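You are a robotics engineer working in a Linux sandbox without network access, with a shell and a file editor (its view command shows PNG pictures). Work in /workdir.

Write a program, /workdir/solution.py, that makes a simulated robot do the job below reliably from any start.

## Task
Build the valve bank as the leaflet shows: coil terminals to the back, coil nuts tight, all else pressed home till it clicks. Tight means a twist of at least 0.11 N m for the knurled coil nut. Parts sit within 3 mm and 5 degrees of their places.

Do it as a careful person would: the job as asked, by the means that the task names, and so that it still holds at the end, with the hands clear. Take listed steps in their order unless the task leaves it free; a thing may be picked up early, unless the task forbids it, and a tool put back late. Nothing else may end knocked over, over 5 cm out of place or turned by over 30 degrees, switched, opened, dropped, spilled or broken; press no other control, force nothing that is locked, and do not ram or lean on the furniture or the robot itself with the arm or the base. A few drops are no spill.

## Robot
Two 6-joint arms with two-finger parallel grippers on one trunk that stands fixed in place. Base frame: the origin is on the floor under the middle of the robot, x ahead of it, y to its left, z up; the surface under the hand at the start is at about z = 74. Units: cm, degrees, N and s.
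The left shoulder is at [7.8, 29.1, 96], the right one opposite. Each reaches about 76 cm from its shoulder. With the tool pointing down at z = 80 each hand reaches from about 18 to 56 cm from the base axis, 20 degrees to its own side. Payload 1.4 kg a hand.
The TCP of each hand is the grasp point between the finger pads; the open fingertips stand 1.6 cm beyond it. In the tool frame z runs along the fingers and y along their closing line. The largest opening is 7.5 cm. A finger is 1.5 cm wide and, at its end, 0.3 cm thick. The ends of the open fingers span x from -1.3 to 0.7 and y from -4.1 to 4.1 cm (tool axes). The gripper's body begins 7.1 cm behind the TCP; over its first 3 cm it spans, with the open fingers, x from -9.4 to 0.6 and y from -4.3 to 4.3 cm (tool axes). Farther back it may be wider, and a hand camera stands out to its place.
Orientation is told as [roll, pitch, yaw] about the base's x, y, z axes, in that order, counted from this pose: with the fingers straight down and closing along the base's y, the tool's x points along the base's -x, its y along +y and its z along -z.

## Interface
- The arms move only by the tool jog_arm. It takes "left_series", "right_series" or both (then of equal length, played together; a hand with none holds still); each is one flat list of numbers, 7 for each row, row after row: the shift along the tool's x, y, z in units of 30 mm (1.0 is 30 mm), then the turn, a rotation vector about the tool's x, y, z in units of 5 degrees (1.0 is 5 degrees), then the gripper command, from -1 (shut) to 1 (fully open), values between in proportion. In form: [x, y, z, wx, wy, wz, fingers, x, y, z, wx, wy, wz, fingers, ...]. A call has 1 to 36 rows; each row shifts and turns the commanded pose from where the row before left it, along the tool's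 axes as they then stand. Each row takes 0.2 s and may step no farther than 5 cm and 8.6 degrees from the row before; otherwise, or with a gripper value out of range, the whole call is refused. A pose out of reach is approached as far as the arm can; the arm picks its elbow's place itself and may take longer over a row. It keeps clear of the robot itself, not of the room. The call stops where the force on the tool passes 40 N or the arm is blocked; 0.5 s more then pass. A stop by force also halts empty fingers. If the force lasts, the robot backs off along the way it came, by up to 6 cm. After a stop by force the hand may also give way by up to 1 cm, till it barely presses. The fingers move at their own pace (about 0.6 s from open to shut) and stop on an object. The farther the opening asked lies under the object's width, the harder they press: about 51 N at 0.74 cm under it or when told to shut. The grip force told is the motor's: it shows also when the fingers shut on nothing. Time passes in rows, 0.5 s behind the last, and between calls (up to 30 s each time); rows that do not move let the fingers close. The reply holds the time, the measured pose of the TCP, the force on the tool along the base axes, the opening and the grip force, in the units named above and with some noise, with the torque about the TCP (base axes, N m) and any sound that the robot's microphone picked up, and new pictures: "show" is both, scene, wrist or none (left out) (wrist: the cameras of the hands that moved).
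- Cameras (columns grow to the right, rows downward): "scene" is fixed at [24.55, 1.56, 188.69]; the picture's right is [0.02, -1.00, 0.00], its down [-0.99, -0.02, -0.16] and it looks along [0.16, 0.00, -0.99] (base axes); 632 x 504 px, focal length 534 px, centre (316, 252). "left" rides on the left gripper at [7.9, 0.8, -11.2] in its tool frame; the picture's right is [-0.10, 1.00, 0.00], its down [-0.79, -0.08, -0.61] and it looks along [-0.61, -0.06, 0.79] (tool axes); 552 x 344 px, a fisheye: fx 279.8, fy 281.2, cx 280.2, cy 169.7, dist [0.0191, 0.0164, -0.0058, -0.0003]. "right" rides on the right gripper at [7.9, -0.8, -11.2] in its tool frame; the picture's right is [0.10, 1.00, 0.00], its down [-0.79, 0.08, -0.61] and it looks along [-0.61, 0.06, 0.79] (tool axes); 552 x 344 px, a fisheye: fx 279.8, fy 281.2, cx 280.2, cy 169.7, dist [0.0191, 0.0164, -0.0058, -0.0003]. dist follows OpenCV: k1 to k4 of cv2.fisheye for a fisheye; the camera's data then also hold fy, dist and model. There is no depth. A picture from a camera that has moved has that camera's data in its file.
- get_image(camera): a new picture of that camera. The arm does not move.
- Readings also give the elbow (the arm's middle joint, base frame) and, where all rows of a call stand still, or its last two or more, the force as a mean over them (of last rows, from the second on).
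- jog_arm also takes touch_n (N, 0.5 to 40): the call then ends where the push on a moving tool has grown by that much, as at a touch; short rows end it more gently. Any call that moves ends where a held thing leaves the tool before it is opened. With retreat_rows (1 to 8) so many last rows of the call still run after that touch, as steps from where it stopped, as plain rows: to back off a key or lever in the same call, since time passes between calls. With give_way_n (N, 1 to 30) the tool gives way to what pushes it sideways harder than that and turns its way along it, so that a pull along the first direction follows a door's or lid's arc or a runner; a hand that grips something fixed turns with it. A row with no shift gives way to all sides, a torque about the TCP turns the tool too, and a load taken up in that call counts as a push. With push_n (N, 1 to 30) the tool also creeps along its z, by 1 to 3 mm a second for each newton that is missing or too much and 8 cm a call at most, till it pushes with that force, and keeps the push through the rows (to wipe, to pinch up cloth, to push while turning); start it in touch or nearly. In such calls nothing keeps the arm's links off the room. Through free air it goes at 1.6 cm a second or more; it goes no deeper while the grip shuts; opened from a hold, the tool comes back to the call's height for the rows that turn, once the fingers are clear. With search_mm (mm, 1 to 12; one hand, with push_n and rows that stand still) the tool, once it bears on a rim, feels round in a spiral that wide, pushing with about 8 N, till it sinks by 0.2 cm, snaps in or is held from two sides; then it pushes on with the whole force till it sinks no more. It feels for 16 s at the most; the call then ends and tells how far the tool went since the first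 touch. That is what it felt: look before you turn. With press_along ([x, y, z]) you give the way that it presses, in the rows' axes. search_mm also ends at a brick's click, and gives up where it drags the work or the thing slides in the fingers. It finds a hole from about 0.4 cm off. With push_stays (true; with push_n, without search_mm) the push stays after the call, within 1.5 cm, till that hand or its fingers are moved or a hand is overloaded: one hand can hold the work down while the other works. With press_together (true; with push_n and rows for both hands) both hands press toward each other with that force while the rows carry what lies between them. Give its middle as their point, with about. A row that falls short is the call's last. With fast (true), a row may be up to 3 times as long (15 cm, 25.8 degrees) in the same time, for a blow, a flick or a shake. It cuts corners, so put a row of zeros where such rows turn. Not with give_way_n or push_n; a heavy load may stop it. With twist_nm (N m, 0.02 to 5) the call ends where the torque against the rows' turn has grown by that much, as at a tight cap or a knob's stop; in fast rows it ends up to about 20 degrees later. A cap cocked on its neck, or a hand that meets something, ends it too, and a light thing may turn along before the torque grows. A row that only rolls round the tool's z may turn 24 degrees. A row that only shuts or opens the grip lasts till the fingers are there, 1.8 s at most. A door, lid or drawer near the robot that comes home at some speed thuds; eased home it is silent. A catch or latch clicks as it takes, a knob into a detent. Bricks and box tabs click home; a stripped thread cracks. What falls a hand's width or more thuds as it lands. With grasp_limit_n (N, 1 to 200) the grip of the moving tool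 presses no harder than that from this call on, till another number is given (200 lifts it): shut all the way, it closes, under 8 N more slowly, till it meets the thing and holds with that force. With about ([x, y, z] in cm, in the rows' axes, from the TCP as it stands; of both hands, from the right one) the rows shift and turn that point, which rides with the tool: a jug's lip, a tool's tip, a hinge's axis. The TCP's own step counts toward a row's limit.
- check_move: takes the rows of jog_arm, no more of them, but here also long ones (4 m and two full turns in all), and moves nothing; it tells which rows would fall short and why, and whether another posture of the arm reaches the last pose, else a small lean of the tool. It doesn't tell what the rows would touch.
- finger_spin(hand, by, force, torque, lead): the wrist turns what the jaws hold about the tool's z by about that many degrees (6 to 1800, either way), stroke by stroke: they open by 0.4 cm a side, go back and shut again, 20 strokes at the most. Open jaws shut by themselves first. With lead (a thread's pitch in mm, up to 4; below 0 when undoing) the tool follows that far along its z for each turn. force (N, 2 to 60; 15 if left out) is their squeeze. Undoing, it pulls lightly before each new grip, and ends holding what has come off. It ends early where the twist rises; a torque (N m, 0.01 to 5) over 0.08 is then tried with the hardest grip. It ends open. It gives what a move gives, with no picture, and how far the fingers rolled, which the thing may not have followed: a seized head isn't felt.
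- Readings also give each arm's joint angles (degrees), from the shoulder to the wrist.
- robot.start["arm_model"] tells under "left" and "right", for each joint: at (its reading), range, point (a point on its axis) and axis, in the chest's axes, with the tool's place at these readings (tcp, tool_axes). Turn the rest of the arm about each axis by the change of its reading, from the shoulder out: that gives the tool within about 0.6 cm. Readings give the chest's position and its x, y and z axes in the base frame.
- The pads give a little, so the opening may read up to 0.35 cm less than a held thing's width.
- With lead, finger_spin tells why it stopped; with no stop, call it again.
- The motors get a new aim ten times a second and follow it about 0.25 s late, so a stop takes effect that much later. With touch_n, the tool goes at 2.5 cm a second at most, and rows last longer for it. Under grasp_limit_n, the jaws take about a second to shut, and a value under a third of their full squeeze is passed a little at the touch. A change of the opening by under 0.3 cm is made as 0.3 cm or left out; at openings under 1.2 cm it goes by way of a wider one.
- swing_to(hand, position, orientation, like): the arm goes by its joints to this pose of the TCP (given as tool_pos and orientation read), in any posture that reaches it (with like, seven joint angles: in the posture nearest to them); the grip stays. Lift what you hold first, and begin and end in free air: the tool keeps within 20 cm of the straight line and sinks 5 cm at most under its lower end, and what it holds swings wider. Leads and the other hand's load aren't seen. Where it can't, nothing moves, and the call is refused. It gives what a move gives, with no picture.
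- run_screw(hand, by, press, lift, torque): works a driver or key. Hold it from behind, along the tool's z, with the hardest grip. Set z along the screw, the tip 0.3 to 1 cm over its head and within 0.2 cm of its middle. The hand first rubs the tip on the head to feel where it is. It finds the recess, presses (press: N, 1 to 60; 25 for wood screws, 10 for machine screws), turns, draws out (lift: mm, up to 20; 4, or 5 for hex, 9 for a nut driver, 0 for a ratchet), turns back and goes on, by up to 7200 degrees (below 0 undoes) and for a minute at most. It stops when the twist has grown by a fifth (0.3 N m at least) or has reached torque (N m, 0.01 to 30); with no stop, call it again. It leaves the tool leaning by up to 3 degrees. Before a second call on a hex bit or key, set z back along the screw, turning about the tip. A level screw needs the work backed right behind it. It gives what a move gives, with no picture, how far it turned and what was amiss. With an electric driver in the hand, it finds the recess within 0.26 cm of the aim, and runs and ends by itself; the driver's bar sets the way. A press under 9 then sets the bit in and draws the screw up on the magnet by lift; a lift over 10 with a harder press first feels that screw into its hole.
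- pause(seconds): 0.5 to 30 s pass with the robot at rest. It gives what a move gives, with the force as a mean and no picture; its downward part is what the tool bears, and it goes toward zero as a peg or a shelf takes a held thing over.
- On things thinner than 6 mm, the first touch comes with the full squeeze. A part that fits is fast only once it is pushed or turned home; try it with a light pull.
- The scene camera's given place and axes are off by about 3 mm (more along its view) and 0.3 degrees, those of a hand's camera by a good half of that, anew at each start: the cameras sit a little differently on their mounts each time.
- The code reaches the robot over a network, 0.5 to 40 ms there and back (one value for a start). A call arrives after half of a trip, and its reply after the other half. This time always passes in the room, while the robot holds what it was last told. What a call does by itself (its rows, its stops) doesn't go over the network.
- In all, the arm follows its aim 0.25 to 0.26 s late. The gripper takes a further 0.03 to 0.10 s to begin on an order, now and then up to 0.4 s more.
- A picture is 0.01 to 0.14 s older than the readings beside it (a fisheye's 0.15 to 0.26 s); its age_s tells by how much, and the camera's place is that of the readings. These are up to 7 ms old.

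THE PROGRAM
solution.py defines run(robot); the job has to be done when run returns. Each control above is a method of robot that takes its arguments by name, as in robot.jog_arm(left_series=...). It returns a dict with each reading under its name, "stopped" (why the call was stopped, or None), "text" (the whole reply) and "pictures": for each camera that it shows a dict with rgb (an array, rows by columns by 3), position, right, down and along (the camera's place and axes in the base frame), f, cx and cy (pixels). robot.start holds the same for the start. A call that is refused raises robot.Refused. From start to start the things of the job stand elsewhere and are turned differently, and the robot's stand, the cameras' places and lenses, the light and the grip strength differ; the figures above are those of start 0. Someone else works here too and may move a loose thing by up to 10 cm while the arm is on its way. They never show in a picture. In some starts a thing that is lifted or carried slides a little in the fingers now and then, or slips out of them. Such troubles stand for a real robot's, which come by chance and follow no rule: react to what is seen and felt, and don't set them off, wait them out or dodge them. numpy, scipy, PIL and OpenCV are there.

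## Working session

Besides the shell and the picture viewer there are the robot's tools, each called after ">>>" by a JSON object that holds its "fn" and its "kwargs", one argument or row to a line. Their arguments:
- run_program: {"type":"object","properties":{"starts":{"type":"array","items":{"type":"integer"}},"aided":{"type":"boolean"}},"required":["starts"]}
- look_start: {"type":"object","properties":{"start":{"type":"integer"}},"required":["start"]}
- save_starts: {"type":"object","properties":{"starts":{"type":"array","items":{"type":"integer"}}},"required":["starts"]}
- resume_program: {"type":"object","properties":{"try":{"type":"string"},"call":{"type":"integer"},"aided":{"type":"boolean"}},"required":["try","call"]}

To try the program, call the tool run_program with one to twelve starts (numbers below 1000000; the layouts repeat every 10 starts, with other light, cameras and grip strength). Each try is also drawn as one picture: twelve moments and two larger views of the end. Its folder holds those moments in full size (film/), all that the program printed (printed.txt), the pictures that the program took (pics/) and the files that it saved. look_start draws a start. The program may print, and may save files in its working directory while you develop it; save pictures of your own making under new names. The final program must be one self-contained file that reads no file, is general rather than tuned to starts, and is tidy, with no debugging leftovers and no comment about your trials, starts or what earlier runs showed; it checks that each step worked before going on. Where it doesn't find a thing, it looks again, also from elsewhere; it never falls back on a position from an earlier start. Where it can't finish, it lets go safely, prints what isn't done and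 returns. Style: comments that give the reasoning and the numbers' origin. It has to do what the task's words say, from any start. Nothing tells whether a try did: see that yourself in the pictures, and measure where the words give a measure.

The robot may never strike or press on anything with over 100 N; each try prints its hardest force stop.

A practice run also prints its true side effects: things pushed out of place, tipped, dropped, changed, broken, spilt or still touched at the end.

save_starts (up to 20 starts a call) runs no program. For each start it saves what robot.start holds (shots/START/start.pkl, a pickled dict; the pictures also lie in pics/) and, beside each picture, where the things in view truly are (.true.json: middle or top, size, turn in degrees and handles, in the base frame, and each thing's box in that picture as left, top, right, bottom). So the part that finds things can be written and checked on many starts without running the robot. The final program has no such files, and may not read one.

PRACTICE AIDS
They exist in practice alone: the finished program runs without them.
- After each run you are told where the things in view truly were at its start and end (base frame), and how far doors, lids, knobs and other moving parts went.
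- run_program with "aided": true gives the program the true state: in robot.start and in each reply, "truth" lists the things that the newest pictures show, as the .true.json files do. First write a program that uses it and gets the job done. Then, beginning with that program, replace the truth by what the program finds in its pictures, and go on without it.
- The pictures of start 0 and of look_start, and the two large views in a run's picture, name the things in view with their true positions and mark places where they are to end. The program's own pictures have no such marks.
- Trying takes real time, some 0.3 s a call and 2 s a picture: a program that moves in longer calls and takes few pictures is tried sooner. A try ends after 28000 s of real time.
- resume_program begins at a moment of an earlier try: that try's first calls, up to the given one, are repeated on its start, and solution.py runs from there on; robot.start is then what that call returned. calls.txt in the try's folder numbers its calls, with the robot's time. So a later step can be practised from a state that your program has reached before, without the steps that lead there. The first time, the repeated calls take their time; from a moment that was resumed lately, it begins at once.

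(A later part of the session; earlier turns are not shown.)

View /workdir/v/s0.png

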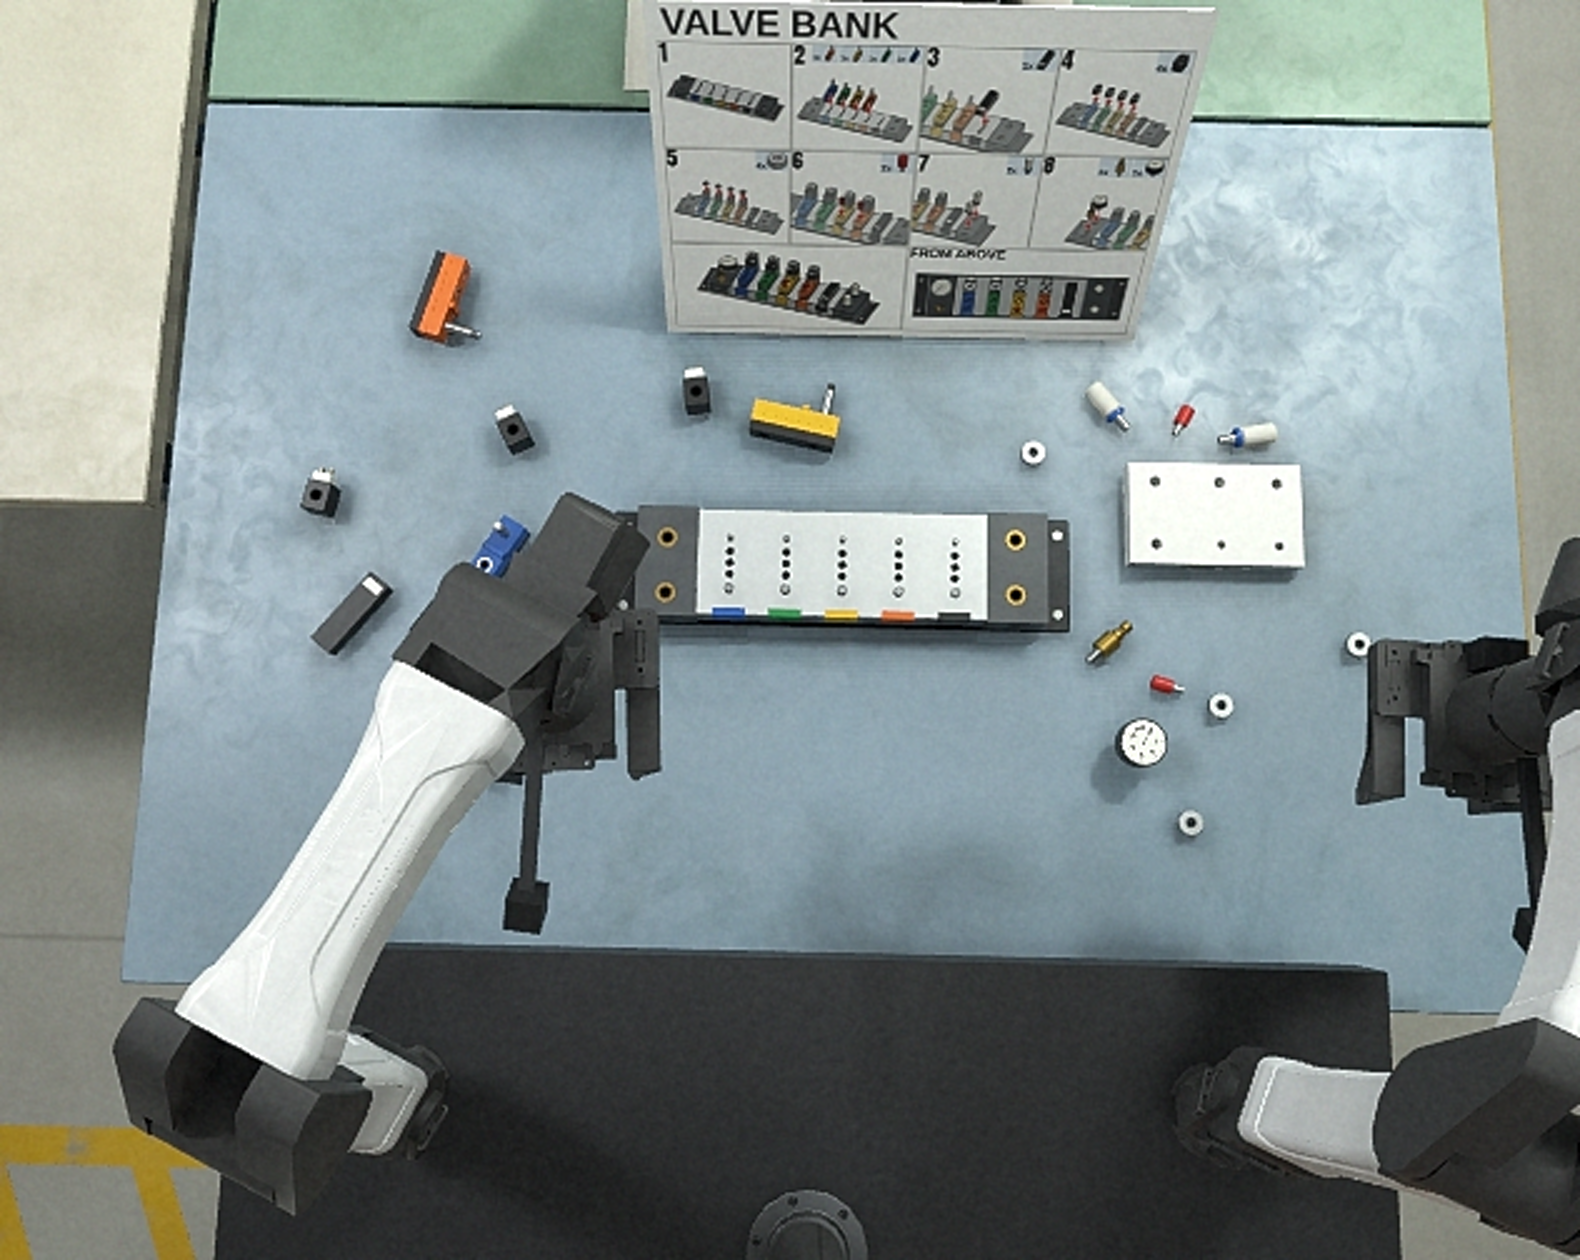

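View /workdir/v/leaf0.png

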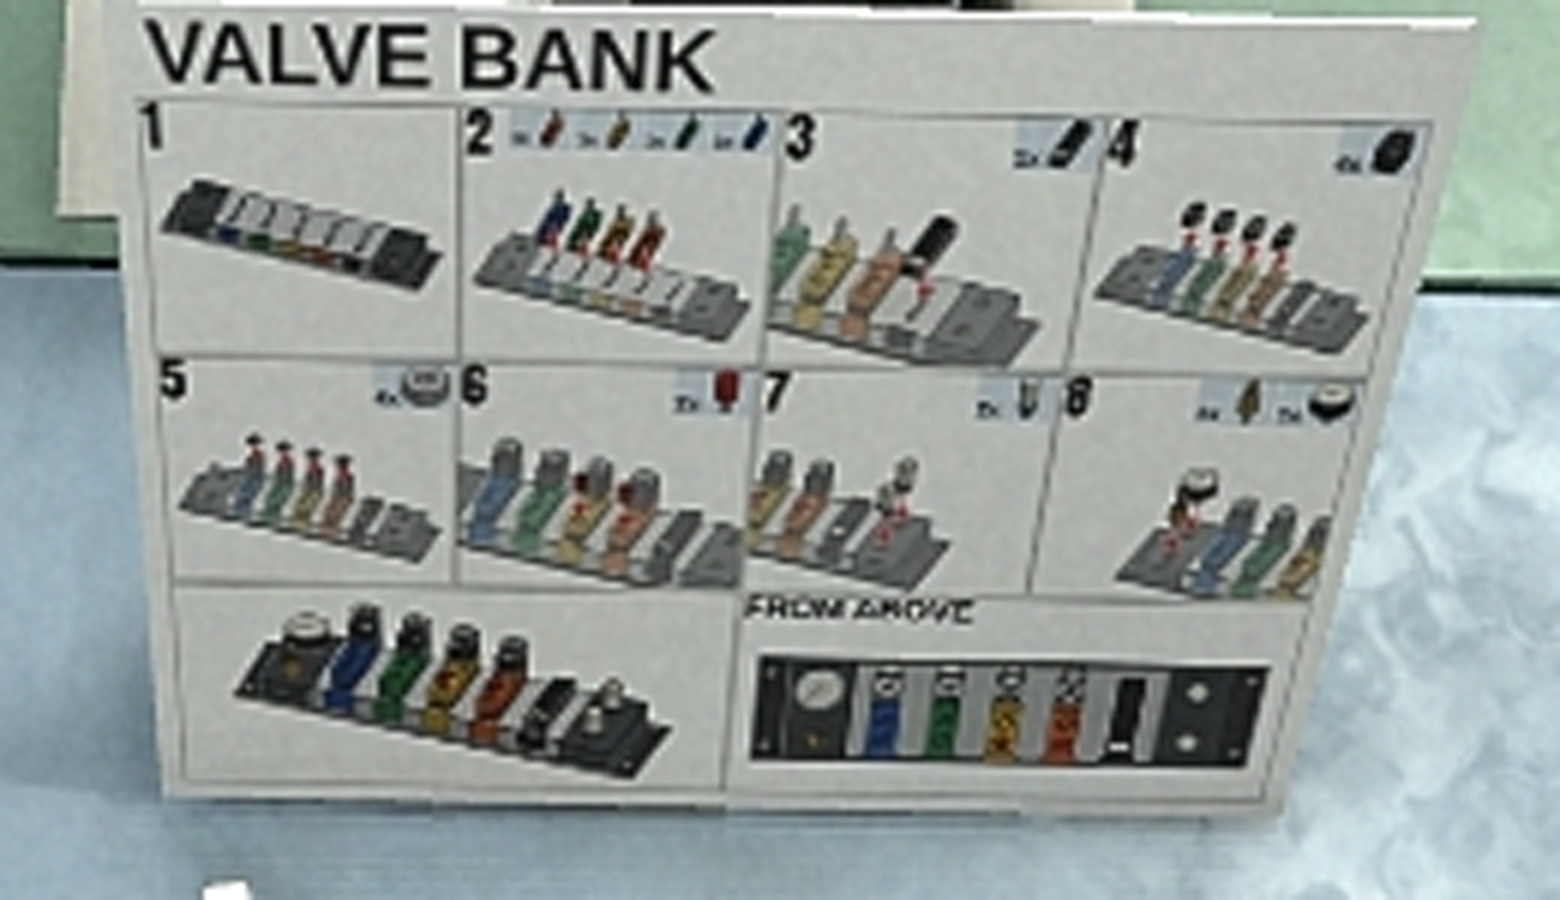

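View /workdir/v/s1.png

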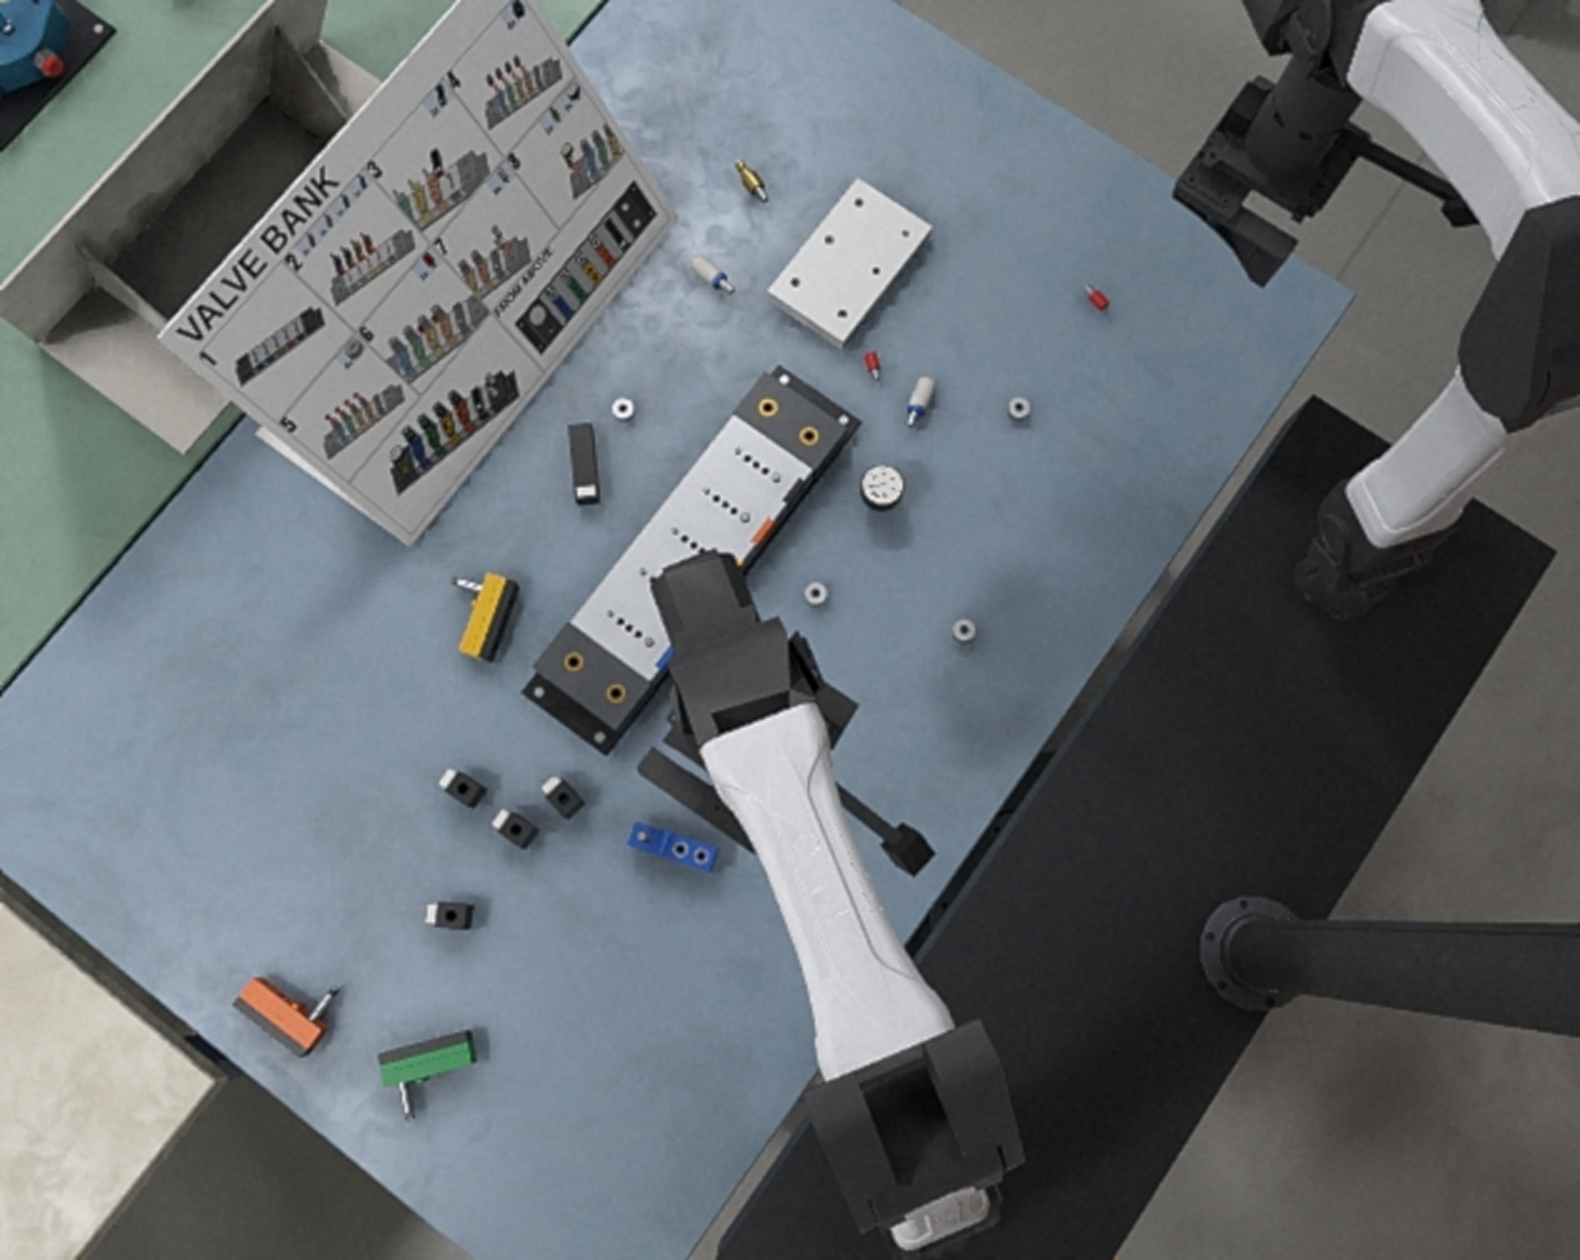

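View /workdir/v/s2.png

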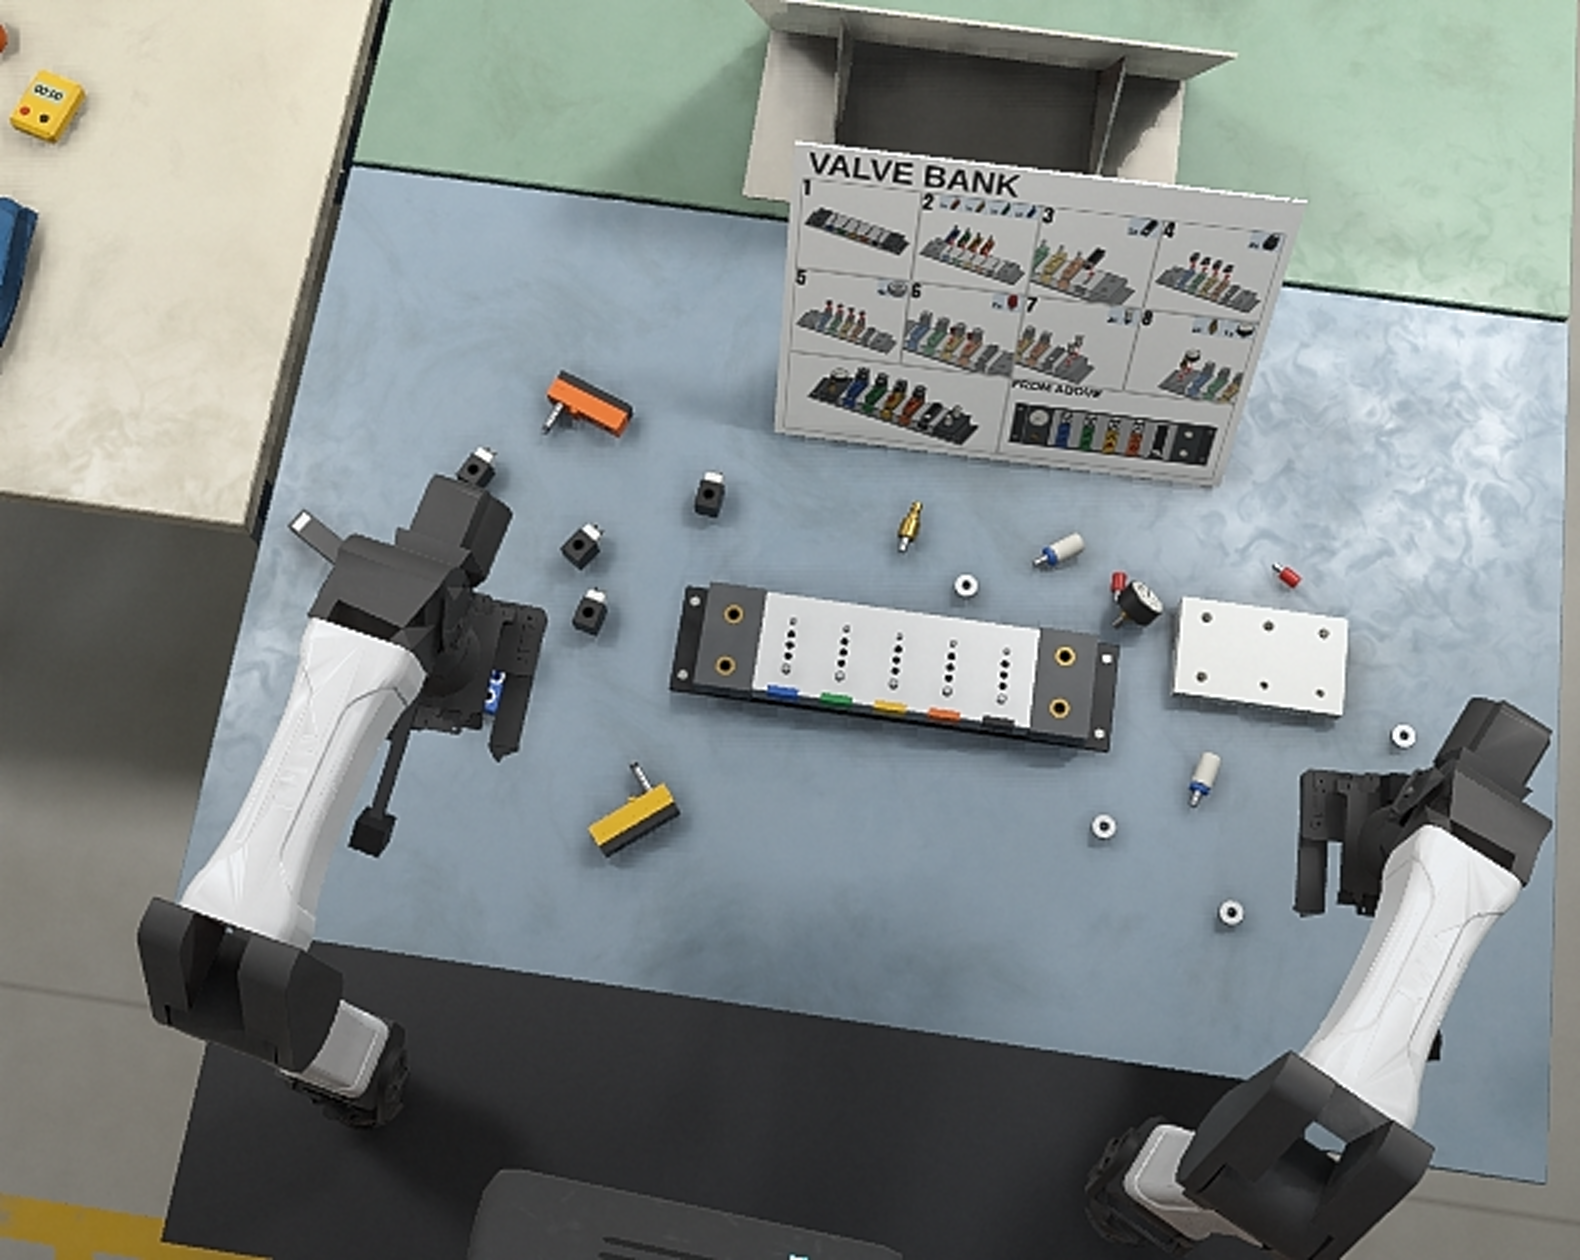

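```bash
cd /workdir; python3 -c "
import json
for s in range(12):
    T={}
    for c in ['scene','left','right']:
        for t in json.load(open(f'shots/{s}/pics/000_{c}.true.json'))['things']:
            T[(t['name'],tuple(t['centre']))]=t
    print('start',s)
    for k in sorted(T):
        t=T[k]; print('   ',t['name'],t['centre'],t['size'],t['yaw'],t['tilt'], {a:b for a,b in t.items() if a not in ('name','centre','size','yaw','tilt','foot_top_z','box')} or '')
"
```

```text
start 0
    blanking plate [43.7, 40.4, 74.9] [2.2, 7.6, 1.8] 51.0 0 
    blue bank valve [48.6, 28.3, 77.0] [2.2, 7.6, 6.0] -121.0 0 
    green bank valve [33.7, 29.9, 75.1] [2.2, 7.6, 6.0] -97.0 90 
    knurled coil nut [27.3, -31.9, 74.6] [2.1, 2.1, 1.2] -37.0 0 
    knurled coil nut [37.4, -34.8, 74.6] [2.1, 2.1, 1.2] -1.0 0 
    knurled coil nut [42.9, -46.8, 74.6] [2.1, 2.1, 1.2] -130.0 0 
    knurled coil nut [59.4, -18.8, 74.6] [2.1, 2.1, 1.2] 147.0 0 
    orange bank valve [72.4, 33.0, 75.1] [2.2, 7.6, 6.0] 80.0 90 
    plug-on coil [45.0, 22.2, 75.3] [2.2, 4.0, 2.6] -78.0 0 
    plug-on coil [54.5, 43.7, 75.3] [2.2, 4.0, 2.6] -101.0 0 
    plug-on coil [60.7, 27.3, 75.3] [2.2, 4.0, 2.6] -62.0 0 
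    plug-on coil [64.7, 11.2, 75.3] [2.2, 4.0, 2.6] -83.0 0 
    port stopper [39.0, -30.4, 74.6] [1.3, 1.3, 2.8] -105.0 90 
    port stopper [62.7, -32.1, 74.6] [1.3, 1.3, 2.8] 152.0 90 
    push-in gauge [33.8, -27.3, 76.1] [3.9, 3.9, 4.2] 105.0 0 
    yellow bank valve [63.0, 2.0, 75.1] [2.2, 7.6, 6.0] 174.0 90 
start 1
    blanking plate [67.2, -2.7, 74.9] [2.2, 7.6, 1.8] -137.0 0 
    blue bank valve [38.6, 20.8, 77.0] [2.2, 7.6, 6.0] -72.0 0 
    green bank valve [43.5, 48.5, 75.1] [2.2, 7.6, 6.0] -34.0 90 
    knurled coil nut [29.0, -10.7, 74.6] [2.1, 2.1, 1.2] 91.0 0 
    knurled coil nut [37.1, -31.8, 74.6] [2.1, 2.1, 1.2] -110.0 0 
    knurled coil nut [42.1, -5.5, 74.6] [2.1, 2.1, 1.2] 158.0 0 
    knurled coil nut [67.6, -9.3, 74.6] [2.1, 2.1, 1.2] 73.0 0 
    orange bank valve [57.2, 50.7, 75.1] [2.2, 7.6, 6.0] 97.0 90 
    plug-on coil [49.6, 23.0, 75.3] [2.2, 4.0, 2.6] -101.0 0 
    plug-on coil [51.1, 37.2, 75.3] [2.2, 4.0, 2.6] -59.0 0 
    plug-on coil [51.2, 27.8, 75.3] [2.2, 4.0, 2.6] -88.0 0 
    plug-on coil [57.3, 27.7, 75.3] [2.2, 4.0, 2.6] -87.0 0 
    port stopper [37.6, -46.0, 74.6] [1.3, 1.3, 2.8] -17.0 90 
    port stopper [50.9, -27.1, 74.6] [1.3, 1.3, 2.8] 141.0 90 
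    push-in gauge [42.8, -16.8, 76.1] [3.9, 3.9, 4.2] -178.0 0 
    yellow bank valve [66.5, 14.7, 75.1] [2.2, 7.6, 6.0] -155.0 90 
start 2
    blanking plate [52.5, 46.4, 74.9] [2.2, 7.6, 1.8] 150.0 0 
    blue bank valve [42.7, 27.9, 77.0] [2.2, 7.6, 6.0] -103.0 0 
    green bank valve [43.3, 36.5, 75.1] [2.2, 7.6, 6.0] -28.0 90 
    knurled coil nut [30.7, -38.7, 74.6] [2.1, 2.1, 1.2] -94.0 0 
    knurled coil nut [36.7, -27.1, 74.6] [2.1, 2.1, 1.2] -111.0 0 
    knurled coil nut [48.6, -52.8, 74.6] [2.1, 2.1, 1.2] -153.0 0 
    knurled coil nut [57.0, -12.5, 74.6] [2.1, 2.1, 1.2] 35.0 0 
    orange bank valve [68.2, 25.3, 75.1] [2.2, 7.6, 6.0] -15.0 90 
    plug-on coil [49.8, 21.0, 75.3] [2.2, 4.0, 2.6] -103.0 0 
    plug-on coil [55.8, 22.7, 75.3] [2.2, 4.0, 2.6] -123.0 0 
    plug-on coil [61.8, 33.8, 75.3] [2.2, 4.0, 2.6] -115.0 0 
    plug-on coil [62.6, 12.0, 75.3] [2.2, 4.0, 2.6] -96.0 0 
    port stopper [58.9, -26.3, 74.6] [1.3, 1.3, 2.8] -145.0 90 
    port stopper [62.4, -41.4, 74.6] [1.3, 1.3, 2.8] 57.0 90 
    push-in gauge [56.5, -27.5, 75.5] [3.9, 3.9, 4.2] 102.0 53 
    yellow bank valve [32.4, 14.9, 75.1] [2.2, 7.6, 6.0] -135.0 90 
start 3
    blanking plate [55.0, 36.1, 74.9] [2.2, 7.6, 1.8] 151.0 0 
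    blue bank valve [46.3, 25.1, 77.0] [2.2, 7.6, 6.0] -60.0 0 
    green bank valve [61.3, 51.4, 75.1] [2.2, 7.6, 6.0] -179.0 90 
    knurled coil nut [36.0, -22.0, 74.6] [2.1, 2.1, 1.2] 32.0 0 
    knurled coil nut [46.8, -36.1, 74.6] [2.1, 2.1, 1.2] 163.0 0 
    knurled coil nut [63.2, -10.5, 74.6] [2.1, 2.1, 1.2] 164.0 0 
    knurled coil nut [69.1, -34.2, 74.6] [2.1, 2.1, 1.2] -28.0 0 
    orange bank valve [30.5, 33.4, 75.1] [2.2, 7.6, 6.0] -114.0 90 
    plug-on coil [43.8, 31.4, 75.3] [2.2, 4.0, 2.6] -115.0 0 
    plug-on coil [48.0, 38.1, 75.3] [2.2, 4.0, 2.6] -102.0 0 
    plug-on coil [58.2, 9.8, 75.3] [2.2, 4.0, 2.6] -110.0 0 
    plug-on coil [62.0, 27.4, 75.3] [2.2, 4.0, 2.6] -85.0 0 
    port stopper [35.8, -36.3, 74.6] [1.3, 1.3, 2.8] 145.0 90 
    port stopper [65.2, -19.1, 74.6] [1.3, 1.3, 2.8] -42.0 90 
    push-in gauge [50.4, -49.3, 76.1] [3.9, 3.9, 4.2] 176.0 0 
    yellow bank valve [33.3, -9.5, 75.1] [2.2, 7.6, 6.0] 46.0 90 
start 4
    blanking plate [62.1, 12.9, 74.9] [2.2, 7.6, 1.8] -71.0 0 
    blue bank valve [45.4, 24.6, 77.0] [2.2, 7.6, 6.0] -105.0 0 
    green bank valve [33.8, 33.7, 75.1] [2.2, 7.6, 6.0] 0.0 90 
    knurled coil nut [39.2, -16.8, 74.6] [2.1, 2.1, 1.2] 49.0 0 
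    knurled coil nut [40.4, -34.6, 74.6] [2.1, 2.1, 1.2] -14.0 0 
    knurled coil nut [62.8, -34.0, 74.6] [2.1, 2.1, 1.2] -153.0 0 
    knurled coil nut [69.8, -45.7, 74.6] [2.1, 2.1, 1.2] -45.0 0 
    orange bank valve [66.5, 39.1, 75.1] [2.2, 7.6, 6.0] 45.0 90 
    plug-on coil [45.2, 43.1, 75.3] [2.2, 4.0, 2.6] 35.0 0 
    plug-on coil [51.1, 18.0, 75.3] [2.2, 4.0, 2.6] -108.0 0 
    plug-on coil [54.3, 24.9, 75.3] [2.2, 4.0, 2.6] -68.0 0 
    plug-on coil [66.7, 24.1, 75.3] [2.2, 4.0, 2.6] -80.0 0 
    port stopper [60.8, -52.8, 74.6] [1.3, 1.3, 2.8] 131.0 90 
    port stopper [67.7, -34.6, 74.6] [1.3, 1.3, 2.8] 73.0 90 
    push-in gauge [45.8, -56.0, 76.1] [3.9, 3.9, 4.2] -168.0 0 
    yellow bank valve [32.7, 11.6, 75.1] [2.2, 7.6, 6.0] -121.0 90 
start 5
    blanking plate [33.0, 12.1, 74.9] [2.2, 7.6, 1.8] 57.0 0 
    blue bank valve [36.8, 23.5, 77.0] [2.2, 7.6, 6.0] -90.0 0 
    green bank valve [57.7, 45.1, 75.1] [2.2, 7.6, 6.0] 46.0 90 
    knurled coil nut [34.4, -30.7, 74.6] [2.1, 2.1, 1.2] 175.0 0 
    knurled coil nut [57.0, -28.5, 74.6] [2.1, 2.1, 1.2] -67.0 0 
    knurled coil nut [63.2, -40.7, 74.6] [2.1, 2.1, 1.2] -123.0 0 
    knurled coil nut [63.3, -35.7, 74.6] [2.1, 2.1, 1.2] 58.0 0 
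    orange bank valve [33.7, 35.1, 75.1] [2.2, 7.6, 6.0] -2.0 90 
    plug-on coil [44.0, 27.7, 75.3] [2.2, 4.0, 2.6] -81.0 0 
    plug-on coil [51.0, 22.1, 75.3] [2.2, 4.0, 2.6] -53.0 0 
    plug-on coil [59.7, 35.2, 75.3] [2.2, 4.0, 2.6] -8.0 0 
    plug-on coil [60.3, 22.8, 75.3] [2.2, 4.0, 2.6] -76.0 0 
    port stopper [37.3, -20.3, 74.6] [1.3, 1.3, 2.8] -71.0 90 
    port stopper [57.2, -16.7, 74.6] [1.3, 1.3, 2.8] -93.0 90 
    push-in gauge [59.4, 0.4, 76.1] [3.9, 3.9, 4.2] -179.0 0 
    yellow bank valve [36.3, -1.6, 75.1] [2.2, 7.6, 6.0] -20.0 90 
start 6
    blanking plate [60.0, 29.8, 74.9] [2.2, 7.6, 1.8] 124.0 0 
    blue bank valve [37.5, 2.0, 77.0] [2.2, 7.6, 6.0] -106.0 0 
    green bank valve [40.9, 28.0, 75.1] [2.2, 7.6, 6.0] 80.0 90 
    knurled coil nut [34.0, -48.8, 74.6] [2.1, 2.1, 1.2] 84.0 0 
    knurled coil nut [37.4, -24.3, 74.6] [2.1, 2.1, 1.2] -151.0 0 
    knurled coil nut [37.6, -29.6, 74.6] [2.1, 2.1, 1.2] -17.0 0 
    knurled coil nut [37.8, -14.8, 74.6] [2.1, 2.1, 1.2] -75.0 0 
    orange bank valve [42.5, 16.3, 77.0] [2.2, 7.6, 6.0] -117.0 0 
    plug-on coil [48.6, 7.2, 75.3] [2.2, 4.0, 2.6] -111.0 0 
    plug-on coil [56.2, 22.9, 75.3] [2.2, 4.0, 2.6] -110.0 0 
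    plug-on coil [65.2, 6.1, 75.3] [2.2, 4.0, 2.6] -61.0 0 
    plug-on coil [66.1, 22.6, 75.3] [2.2, 4.0, 2.6] -87.0 0 
    port stopper [39.6, -40.9, 74.6] [1.3, 1.3, 2.8] -64.0 90 
    port stopper [63.2, -54.8, 74.6] [1.3, 1.3, 2.8] 101.0 90 
    push-in gauge [34.0, -41.9, 76.1] [3.9, 3.9, 4.2] -158.0 0 
    yellow bank valve [63.0, -3.9, 75.1] [2.2, 7.6, 6.0] -66.0 90 
start 7
    blanking plate [61.5, -18.4, 74.9] [2.2, 7.6, 1.8] -63.0 0 
    blue bank valve [38.1, 9.2, 77.0] [2.2, 7.6, 6.0] -67.0 0 
    green bank valve [45.8, 32.3, 75.1] [2.2, 7.6, 6.0] 88.0 90 
    knurled coil nut [33.0, -54.9, 74.6] [2.1, 2.1, 1.2] 104.0 0 
    knurled coil nut [38.9, -38.7, 74.6] [2.1, 2.1, 1.2] -142.0 0 
    knurled coil nut [44.9, -38.5, 74.6] [2.1, 2.1, 1.2] 45.0 0 
    knurled coil nut [57.5, -36.1, 74.6] [2.1, 2.1, 1.2] -45.0 0 
    orange bank valve [75.8, 24.8, 75.1] [2.2, 7.6, 6.0] 165.0 90 
    plug-on coil [52.3, 15.1, 75.3] [2.2, 4.0, 2.6] -108.0 0 
    plug-on coil [60.4, -5.4, 75.3] [2.2, 4.0, 2.6] -53.0 0 
    plug-on coil [64.9, 12.3, 75.3] [2.2, 4.0, 2.6] -94.0 0 
    plug-on coil [66.7, 18.8, 75.3] [2.2, 4.0, 2.6] -96.0 0 
    port stopper [64.2, -41.4, 74.6] [1.3, 1.3, 2.8] -115.0 90 
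    port stopper [69.4, -57.6, 74.6] [1.3, 1.3, 2.8] -12.0 90 
    push-in gauge [41.6, -31.8, 76.1] [3.9, 3.9, 4.2] -174.0 0 
    yellow bank valve [73.0, 10.4, 75.1] [2.2, 7.6, 6.0] 22.0 90 
start 8
    blanking plate [68.9, 7.2, 74.9] [2.2, 7.6, 1.8] 176.0 0 
    blue bank valve [64.1, 21.0, 75.1] [2.2, 7.6, 6.0] -26.0 90 
    green bank valve [45.8, 34.8, 75.1] [2.2, 7.6, 6.0] 166.0 90 
    knurled coil nut [39.0, -17.9, 74.6] [2.1, 2.1, 1.2] 80.0 0 
    knurled coil nut [39.6, -64.1, 74.6] [2.1, 2.1, 1.2] 138.0 0 
    knurled coil nut [40.0, -28.2, 74.6] [2.1, 2.1, 1.2] -110.0 0 
    knurled coil nut [70.7, -55.9, 74.6] [2.1, 2.1, 1.2] -69.0 0 
    orange bank valve [29.0, 29.4, 75.1] [2.2, 7.6, 6.0] -15.0 90 
    plug-on coil [44.2, 21.0, 75.3] [2.2, 4.0, 2.6] 136.0 0 
    plug-on coil [49.8, 13.5, 75.3] [2.2, 4.0, 2.6] 78.0 0 
    plug-on coil [57.8, 7.3, 75.3] [2.2, 4.0, 2.6] -83.0 0 
    plug-on coil [61.6, 12.0, 75.3] [2.2, 4.0, 2.6] -91.0 0 
    port stopper [55.1, -63.4, 74.6] [1.3, 1.3, 2.8] -9.0 90 
    port stopper [63.6, -55.7, 74.6] [1.3, 1.3, 2.8] -21.0 90 
    push-in gauge [58.3, -33.3, 76.1] [3.9, 3.9, 4.2] 57.0 0 
    yellow bank valve [30.7, -6.7, 75.1] [2.2, 7.6, 6.0] -76.0 90 
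start 9
    blanking plate [71.7, 26.4, 74.9] [2.2, 7.6, 1.8] -10.0 0 
    blue bank valve [47.5, 9.2, 77.0] [2.2, 7.6, 6.0] -91.0 0 
    green bank valve [49.0, 25.7, 75.1] [2.2, 7.6, 6.0] -93.0 90 
    knurled coil nut [34.3, -32.6, 74.6] [2.1, 2.1, 1.2] -53.0 0 
    knurled coil nut [41.9, -49.9, 74.6] [2.1, 2.1, 1.2] -129.0 0 
    knurled coil nut [47.6, -69.4, 74.6] [2.1, 2.1, 1.2] 30.0 0 
    knurled coil nut [61.1, -27.7, 74.6] [2.1, 2.1, 1.2] 146.0 0 
    orange bank valve [31.9, 27.9, 75.1] [2.2, 7.6, 6.0] 35.0 90 
    plug-on coil [40.9, 25.9, 75.3] [2.2, 4.0, 2.6] 143.0 0 
    plug-on coil [43.4, 14.5, 75.3] [2.2, 4.0, 2.6] -87.0 0 
    plug-on coil [56.1, 10.0, 75.3] [2.2, 4.0, 2.6] -106.0 0 
    plug-on coil [59.0, 1.3, 75.3] [2.2, 4.0, 2.6] 114.0 0 
    port stopper [41.1, -28.3, 74.6] [1.3, 1.3, 2.8] 53.0 90 
    port stopper [63.0, -35.5, 74.6] [1.3, 1.3, 2.8] -116.0 90 
    push-in gauge [36.5, -58.0, 76.1] [3.9, 3.9, 4.2] -126.0 0 
    yellow bank valve [62.1, -18.6, 75.1] [2.2, 7.6, 6.0] 51.0 90 
start 10
    blanking plate [43.7, 40.4, 74.9] [2.2, 7.6, 1.8] 51.0 0 
    blue bank valve [48.6, 28.3, 77.0] [2.2, 7.6, 6.0] -121.0 0 
    green bank valve [33.7, 29.9, 75.1] [2.2, 7.6, 6.0] -97.0 90 
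    knurled coil nut [27.3, -31.9, 74.6] [2.1, 2.1, 1.2] -37.0 0 
    knurled coil nut [37.4, -34.8, 74.6] [2.1, 2.1, 1.2] -1.0 0 
    knurled coil nut [42.9, -46.8, 74.6] [2.1, 2.1, 1.2] -130.0 0 
    knurled coil nut [59.4, -18.8, 74.6] [2.1, 2.1, 1.2] 147.0 0 
    orange bank valve [72.4, 33.0, 75.1] [2.2, 7.6, 6.0] 80.0 90 
    plug-on coil [45.0, 22.2, 75.3] [2.2, 4.0, 2.6] -78.0 0 
    plug-on coil [54.5, 43.7, 75.3] [2.2, 4.0, 2.6] -101.0 0 
    plug-on coil [60.7, 27.3, 75.3] [2.2, 4.0, 2.6] -62.0 0 
    plug-on coil [64.7, 11.2, 75.3] [2.2, 4.0, 2.6] -83.0 0 
    port stopper [39.0, -30.4, 74.6] [1.3, 1.3, 2.8] -105.0 90 
    port stopper [62.7, -32.1, 74.6] [1.3, 1.3, 2.8] 152.0 90 
    push-in gauge [33.8, -27.3, 76.1] [3.9, 3.9, 4.2] 105.0 0 
    yellow bank valve [63.0, 2.0, 75.1] [2.2, 7.6, 6.0] 174.0 90 
start 11
    blanking plate [67.2, -2.7, 74.9] [2.2, 7.6, 1.8] -137.0 0 
    blue bank valve [38.6, 20.8, 77.0] [2.2, 7.6, 6.0] -72.0 0 
    green bank valve [43.5, 48.5, 75.1] [2.2, 7.6, 6.0] -34.0 90 
    knurled coil nut [29.0, -10.7, 74.6] [2.1, 2.1, 1.2] 91.0 0 
    knurled coil nut [37.1, -31.8, 74.6] [2.1, 2.1, 1.2] -110.0 0 
    knurled coil nut [42.1, -5.5, 74.6] [2.1, 2.1, 1.2] 158.0 0 
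    knurled coil nut [67.6, -9.3, 74.6] [2.1, 2.1, 1.2] 73.0 0 
    orange bank valve [57.2, 50.7, 75.1] [2.2, 7.6, 6.0] 97.0 90 
    plug-on coil [49.6, 23.0, 75.3] [2.2, 4.0, 2.6] -101.0 0 
    plug-on coil [51.1, 37.2, 75.3] [2.2, 4.0, 2.6] -59.0 0 
    plug-on coil [51.2, 27.8, 75.3] [2.2, 4.0, 2.6] -88.0 0 
    plug-on coil [57.3, 27.7, 75.3] [2.2, 4.0, 2.6] -87.0 0 
    port stopper [37.6, -46.0, 74.6] [1.3, 1.3, 2.8] -17.0 90 
    port stopper [50.9, -27.1, 74.6] [1.3, 1.3, 2.8] 141.0 90 
    push-in gauge [42.8, -16.8, 76.1] [3.9, 3.9, 4.2] -178.0 0 
    yellow bank valve [66.5, 14.7, 75.1] [2.2, 7.6, 6.0] -155.0 90 
```

```bash
cd /workdir; python3 -c "
import cv2, numpy as np, pickle
for name,ss in (('a',[3,4,5,6]),('b',[7,8,9,10])):
    ims=[cv2.resize(cv2.imread(f'shots/{s}/pics/000_scene.png'),None,fx=1.4,fy=1.4,interpolation=cv2.INTER_CUBIC) for s in ss]
    print([i.shape for i in ims])
    cv2.imwrite(f'v/m{name}.png',np.vstack([np.hstack(ims[:2]),np.hstack(ims[2:])]))
for s in range(20):
    d=pickle.load(open(f'shots/{s}/start.pkl','rb'))
    p=d['pictures']['scene']
    print(s,p['position'],p['along'],p['f'],d['left_tool_pos'],d['right_tool_pos'],d['chest position'],[ (d['pictures'][c]['f'],d['pictures'][c]['cx'],d['pictures'][c]['cy']) for c in ('left','right')])
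"
```

```text
[(706, 885, 3), (706, 885, 3), (706, 885, 3), (706, 885, 3)]
[(706, 885, 3), (706, 885, 3), (706, 885, 3), (706, 885, 3)]
0 [ 24.55   1.56 188.69] [ 0.1581  0.003  -0.9874] 534.4 [29.2, 15.92, 100.02] [28.65, -42.03, 96.66] [0.0, 0.01, 95.98] [(279.8, 280.2, 169.7), (279.8, 280.2, 169.7)]
1 [ 26.7   19.24 191.11] [ 0.1247 -0.1707 -0.9774] 516.6 [31.62, 11.22, 97.05] [25.69, -47.34, 96.69] [0.0, 0.0, 95.98] [(279.8, 280.2, 169.7), (279.8, 280.2, 169.7)]
2 [  8.12  -3.68 226.66] [ 0.2666  0.039  -0.963 ] 692.4 [30.72, 25.26, 102.82] [28.92, -42.38, 96.9] [0.01, -0.0, 96.01] [(279.8, 280.2, 169.7), (279.8, 280.2, 169.7)]
3 [  7.46 -14.15 225.23] [ 0.2379  0.1282 -0.9628] 692.4 [23.54, 49.25, 98.94] [28.48, -42.83, 96.81] [0.0, 0.01, 95.99] [(279.8, 280.2, 169.7), (279.8, 280.2, 169.7)]
4 [ 21.89  -4.4  193.95] [ 0.2049  0.0307 -0.9783] 505.1 [27.51, 44.61, 98.81] [24.93, -47.92, 99.88] [0.01, 0.01, 96.0] [(279.8, 280.2, 169.7), (279.8, 280.2, 169.7)]
5 [  7.4   -9.74 194.59] [ 0.3196  0.0981 -0.9425] 543.9 [25.83, 47.03, 96.65] [26.67, -45.37, 96.82] [0.0, -0.01, 95.99] [(279.8, 280.2, 169.7), (279.8, 280.2, 169.7)]
6 [  3.58 -31.93 223.78] [ 0.273   0.2013 -0.9407] 692.4 [26.23, 46.8, 96.7] [29.69, -15.03, 96.95] [0.01, -0.01, 96.0] [(279.8, 280.2, 169.7), (279.8, 280.2, 169.7)]
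7 [ 15.38  -7.74 188.94] [ 0.2701  0.0247 -0.9625] 523.9 [29.76, 39.77, 96.79] [20.74, -51.45, 96.89] [-0.01, 0.0, 96.0] [(279.8, 280.2, 169.7), (279.8, 280.2, 169.7)]
8 [ 17.39   0.71 190.93] [ 0.2247 -0.1016 -0.9691] 529.7 [28.27, 43.04, 96.77] [23.95, -49.13, 102.68] [-0.0, -0.01, 96.0] [(279.8, 280.2, 169.7), (279.8, 280.2, 169.7)]
9 [ 18.04  -2.34 195.88] [ 0.2215 -0.0338 -0.9746] 502.6 [27.02, 45.66, 96.6] [25.47, -46.91, 101.66] [-0.01, 0.01, 96.01] [(279.8, 280.2, 169.7), (279.8, 280.2, 169.7)]
10 [ 10.36  35.54 215.86] [ 0.2233 -0.212  -0.9514] 670.2 [32.43, 22.64, 99.99] [28.7, -42.11, 96.59] [-0.01, 0.01, 96.0] [(279.8, 280.2, 169.7), (279.8, 280.2, 169.7)]
11 [  3.59   0.89 185.47] [ 0.3734  0.0116 -0.9276] 587.9 [26.85, 45.26, 96.77] [25.65, -47.34, 96.68] [0.0, -0.01, 96.0] [(279.8, 280.2, 169.7), (279.8, 280.2, 169.7)]
12 [ -0.8   13.91 223.33] [ 0.32   -0.0828 -0.9438] 692.4 [23.03, 49.6, 96.64] [28.9, -42.2, 96.7] [-0.0, 0.01, 96.0] [(279.8, 280.2, 169.7), (279.8, 280.2, 169.7)]
13 [ -3.78 -81.25 192.11] [ 0.3209  0.539  -0.7787] 692.4 [33.71, 20.73, 96.98] [28.42, -42.9, 96.79] [0.01, 0.0, 96.0] [(279.8, 280.2, 169.7), (279.8, 280.2, 169.7)]
14 [ 17.62  -0.29 192.67] [ 0.2715 -0.0307 -0.962 ] 504.7 [27.31, 44.45, 96.84] [24.99, -48.03, 100.55] [0.03, -0.01, 96.01] [(279.8, 280.2, 169.7), (279.8, 280.2, 169.7)]
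15 [ -0.4    6.23 191.85] [ 0.3668 -0.0545 -0.9287] 610.6 [25.66, 46.74, 100.61] [26.69, -45.39, 96.84] [0.0, -0.01, 96.01] [(279.8, 280.2, 169.7), (279.8, 280.2, 169.7)]
16 [ -6.88 -90.41 188.49] [ 0.384   0.5557 -0.7374] 691.7 [30.69, 14.06, 99.32] [26.44, -45.96, 101.45] [0.02, 0.01, 96.0] [(279.8, 280.2, 169.7), (279.8, 280.2, 169.7)]
17 [ 25.32 -30.76 189.38] [ 0.1828  0.1836 -0.9659] 502.8 [29.75, 39.76, 96.8] [30.83, -29.69, 96.95] [0.0, 0.01, 96.01] [(279.8, 280.2, 169.7), (279.8, 280.2, 169.7)]
18 [ 10.73   6.74 188.1 ] [ 0.2747 -0.1506 -0.9497] 544.6 [28.28, 43.1, 96.63] [23.77, -48.96, 101.35] [-0.0, -0.0, 95.99] [(279.8, 280.2, 169.7), (279.8, 280.2, 169.7)]
19 [  3.23 -27.45 228.72] [ 0.2887  0.0954 -0.9526] 692.4 [26.06, 8.25, 102.12] [30.3, -13.6, 100.85] [0.0, -0.0, 96.01] [(279.8, 280.2, 169.7), (279.8, 280.2, 169.7)]
```

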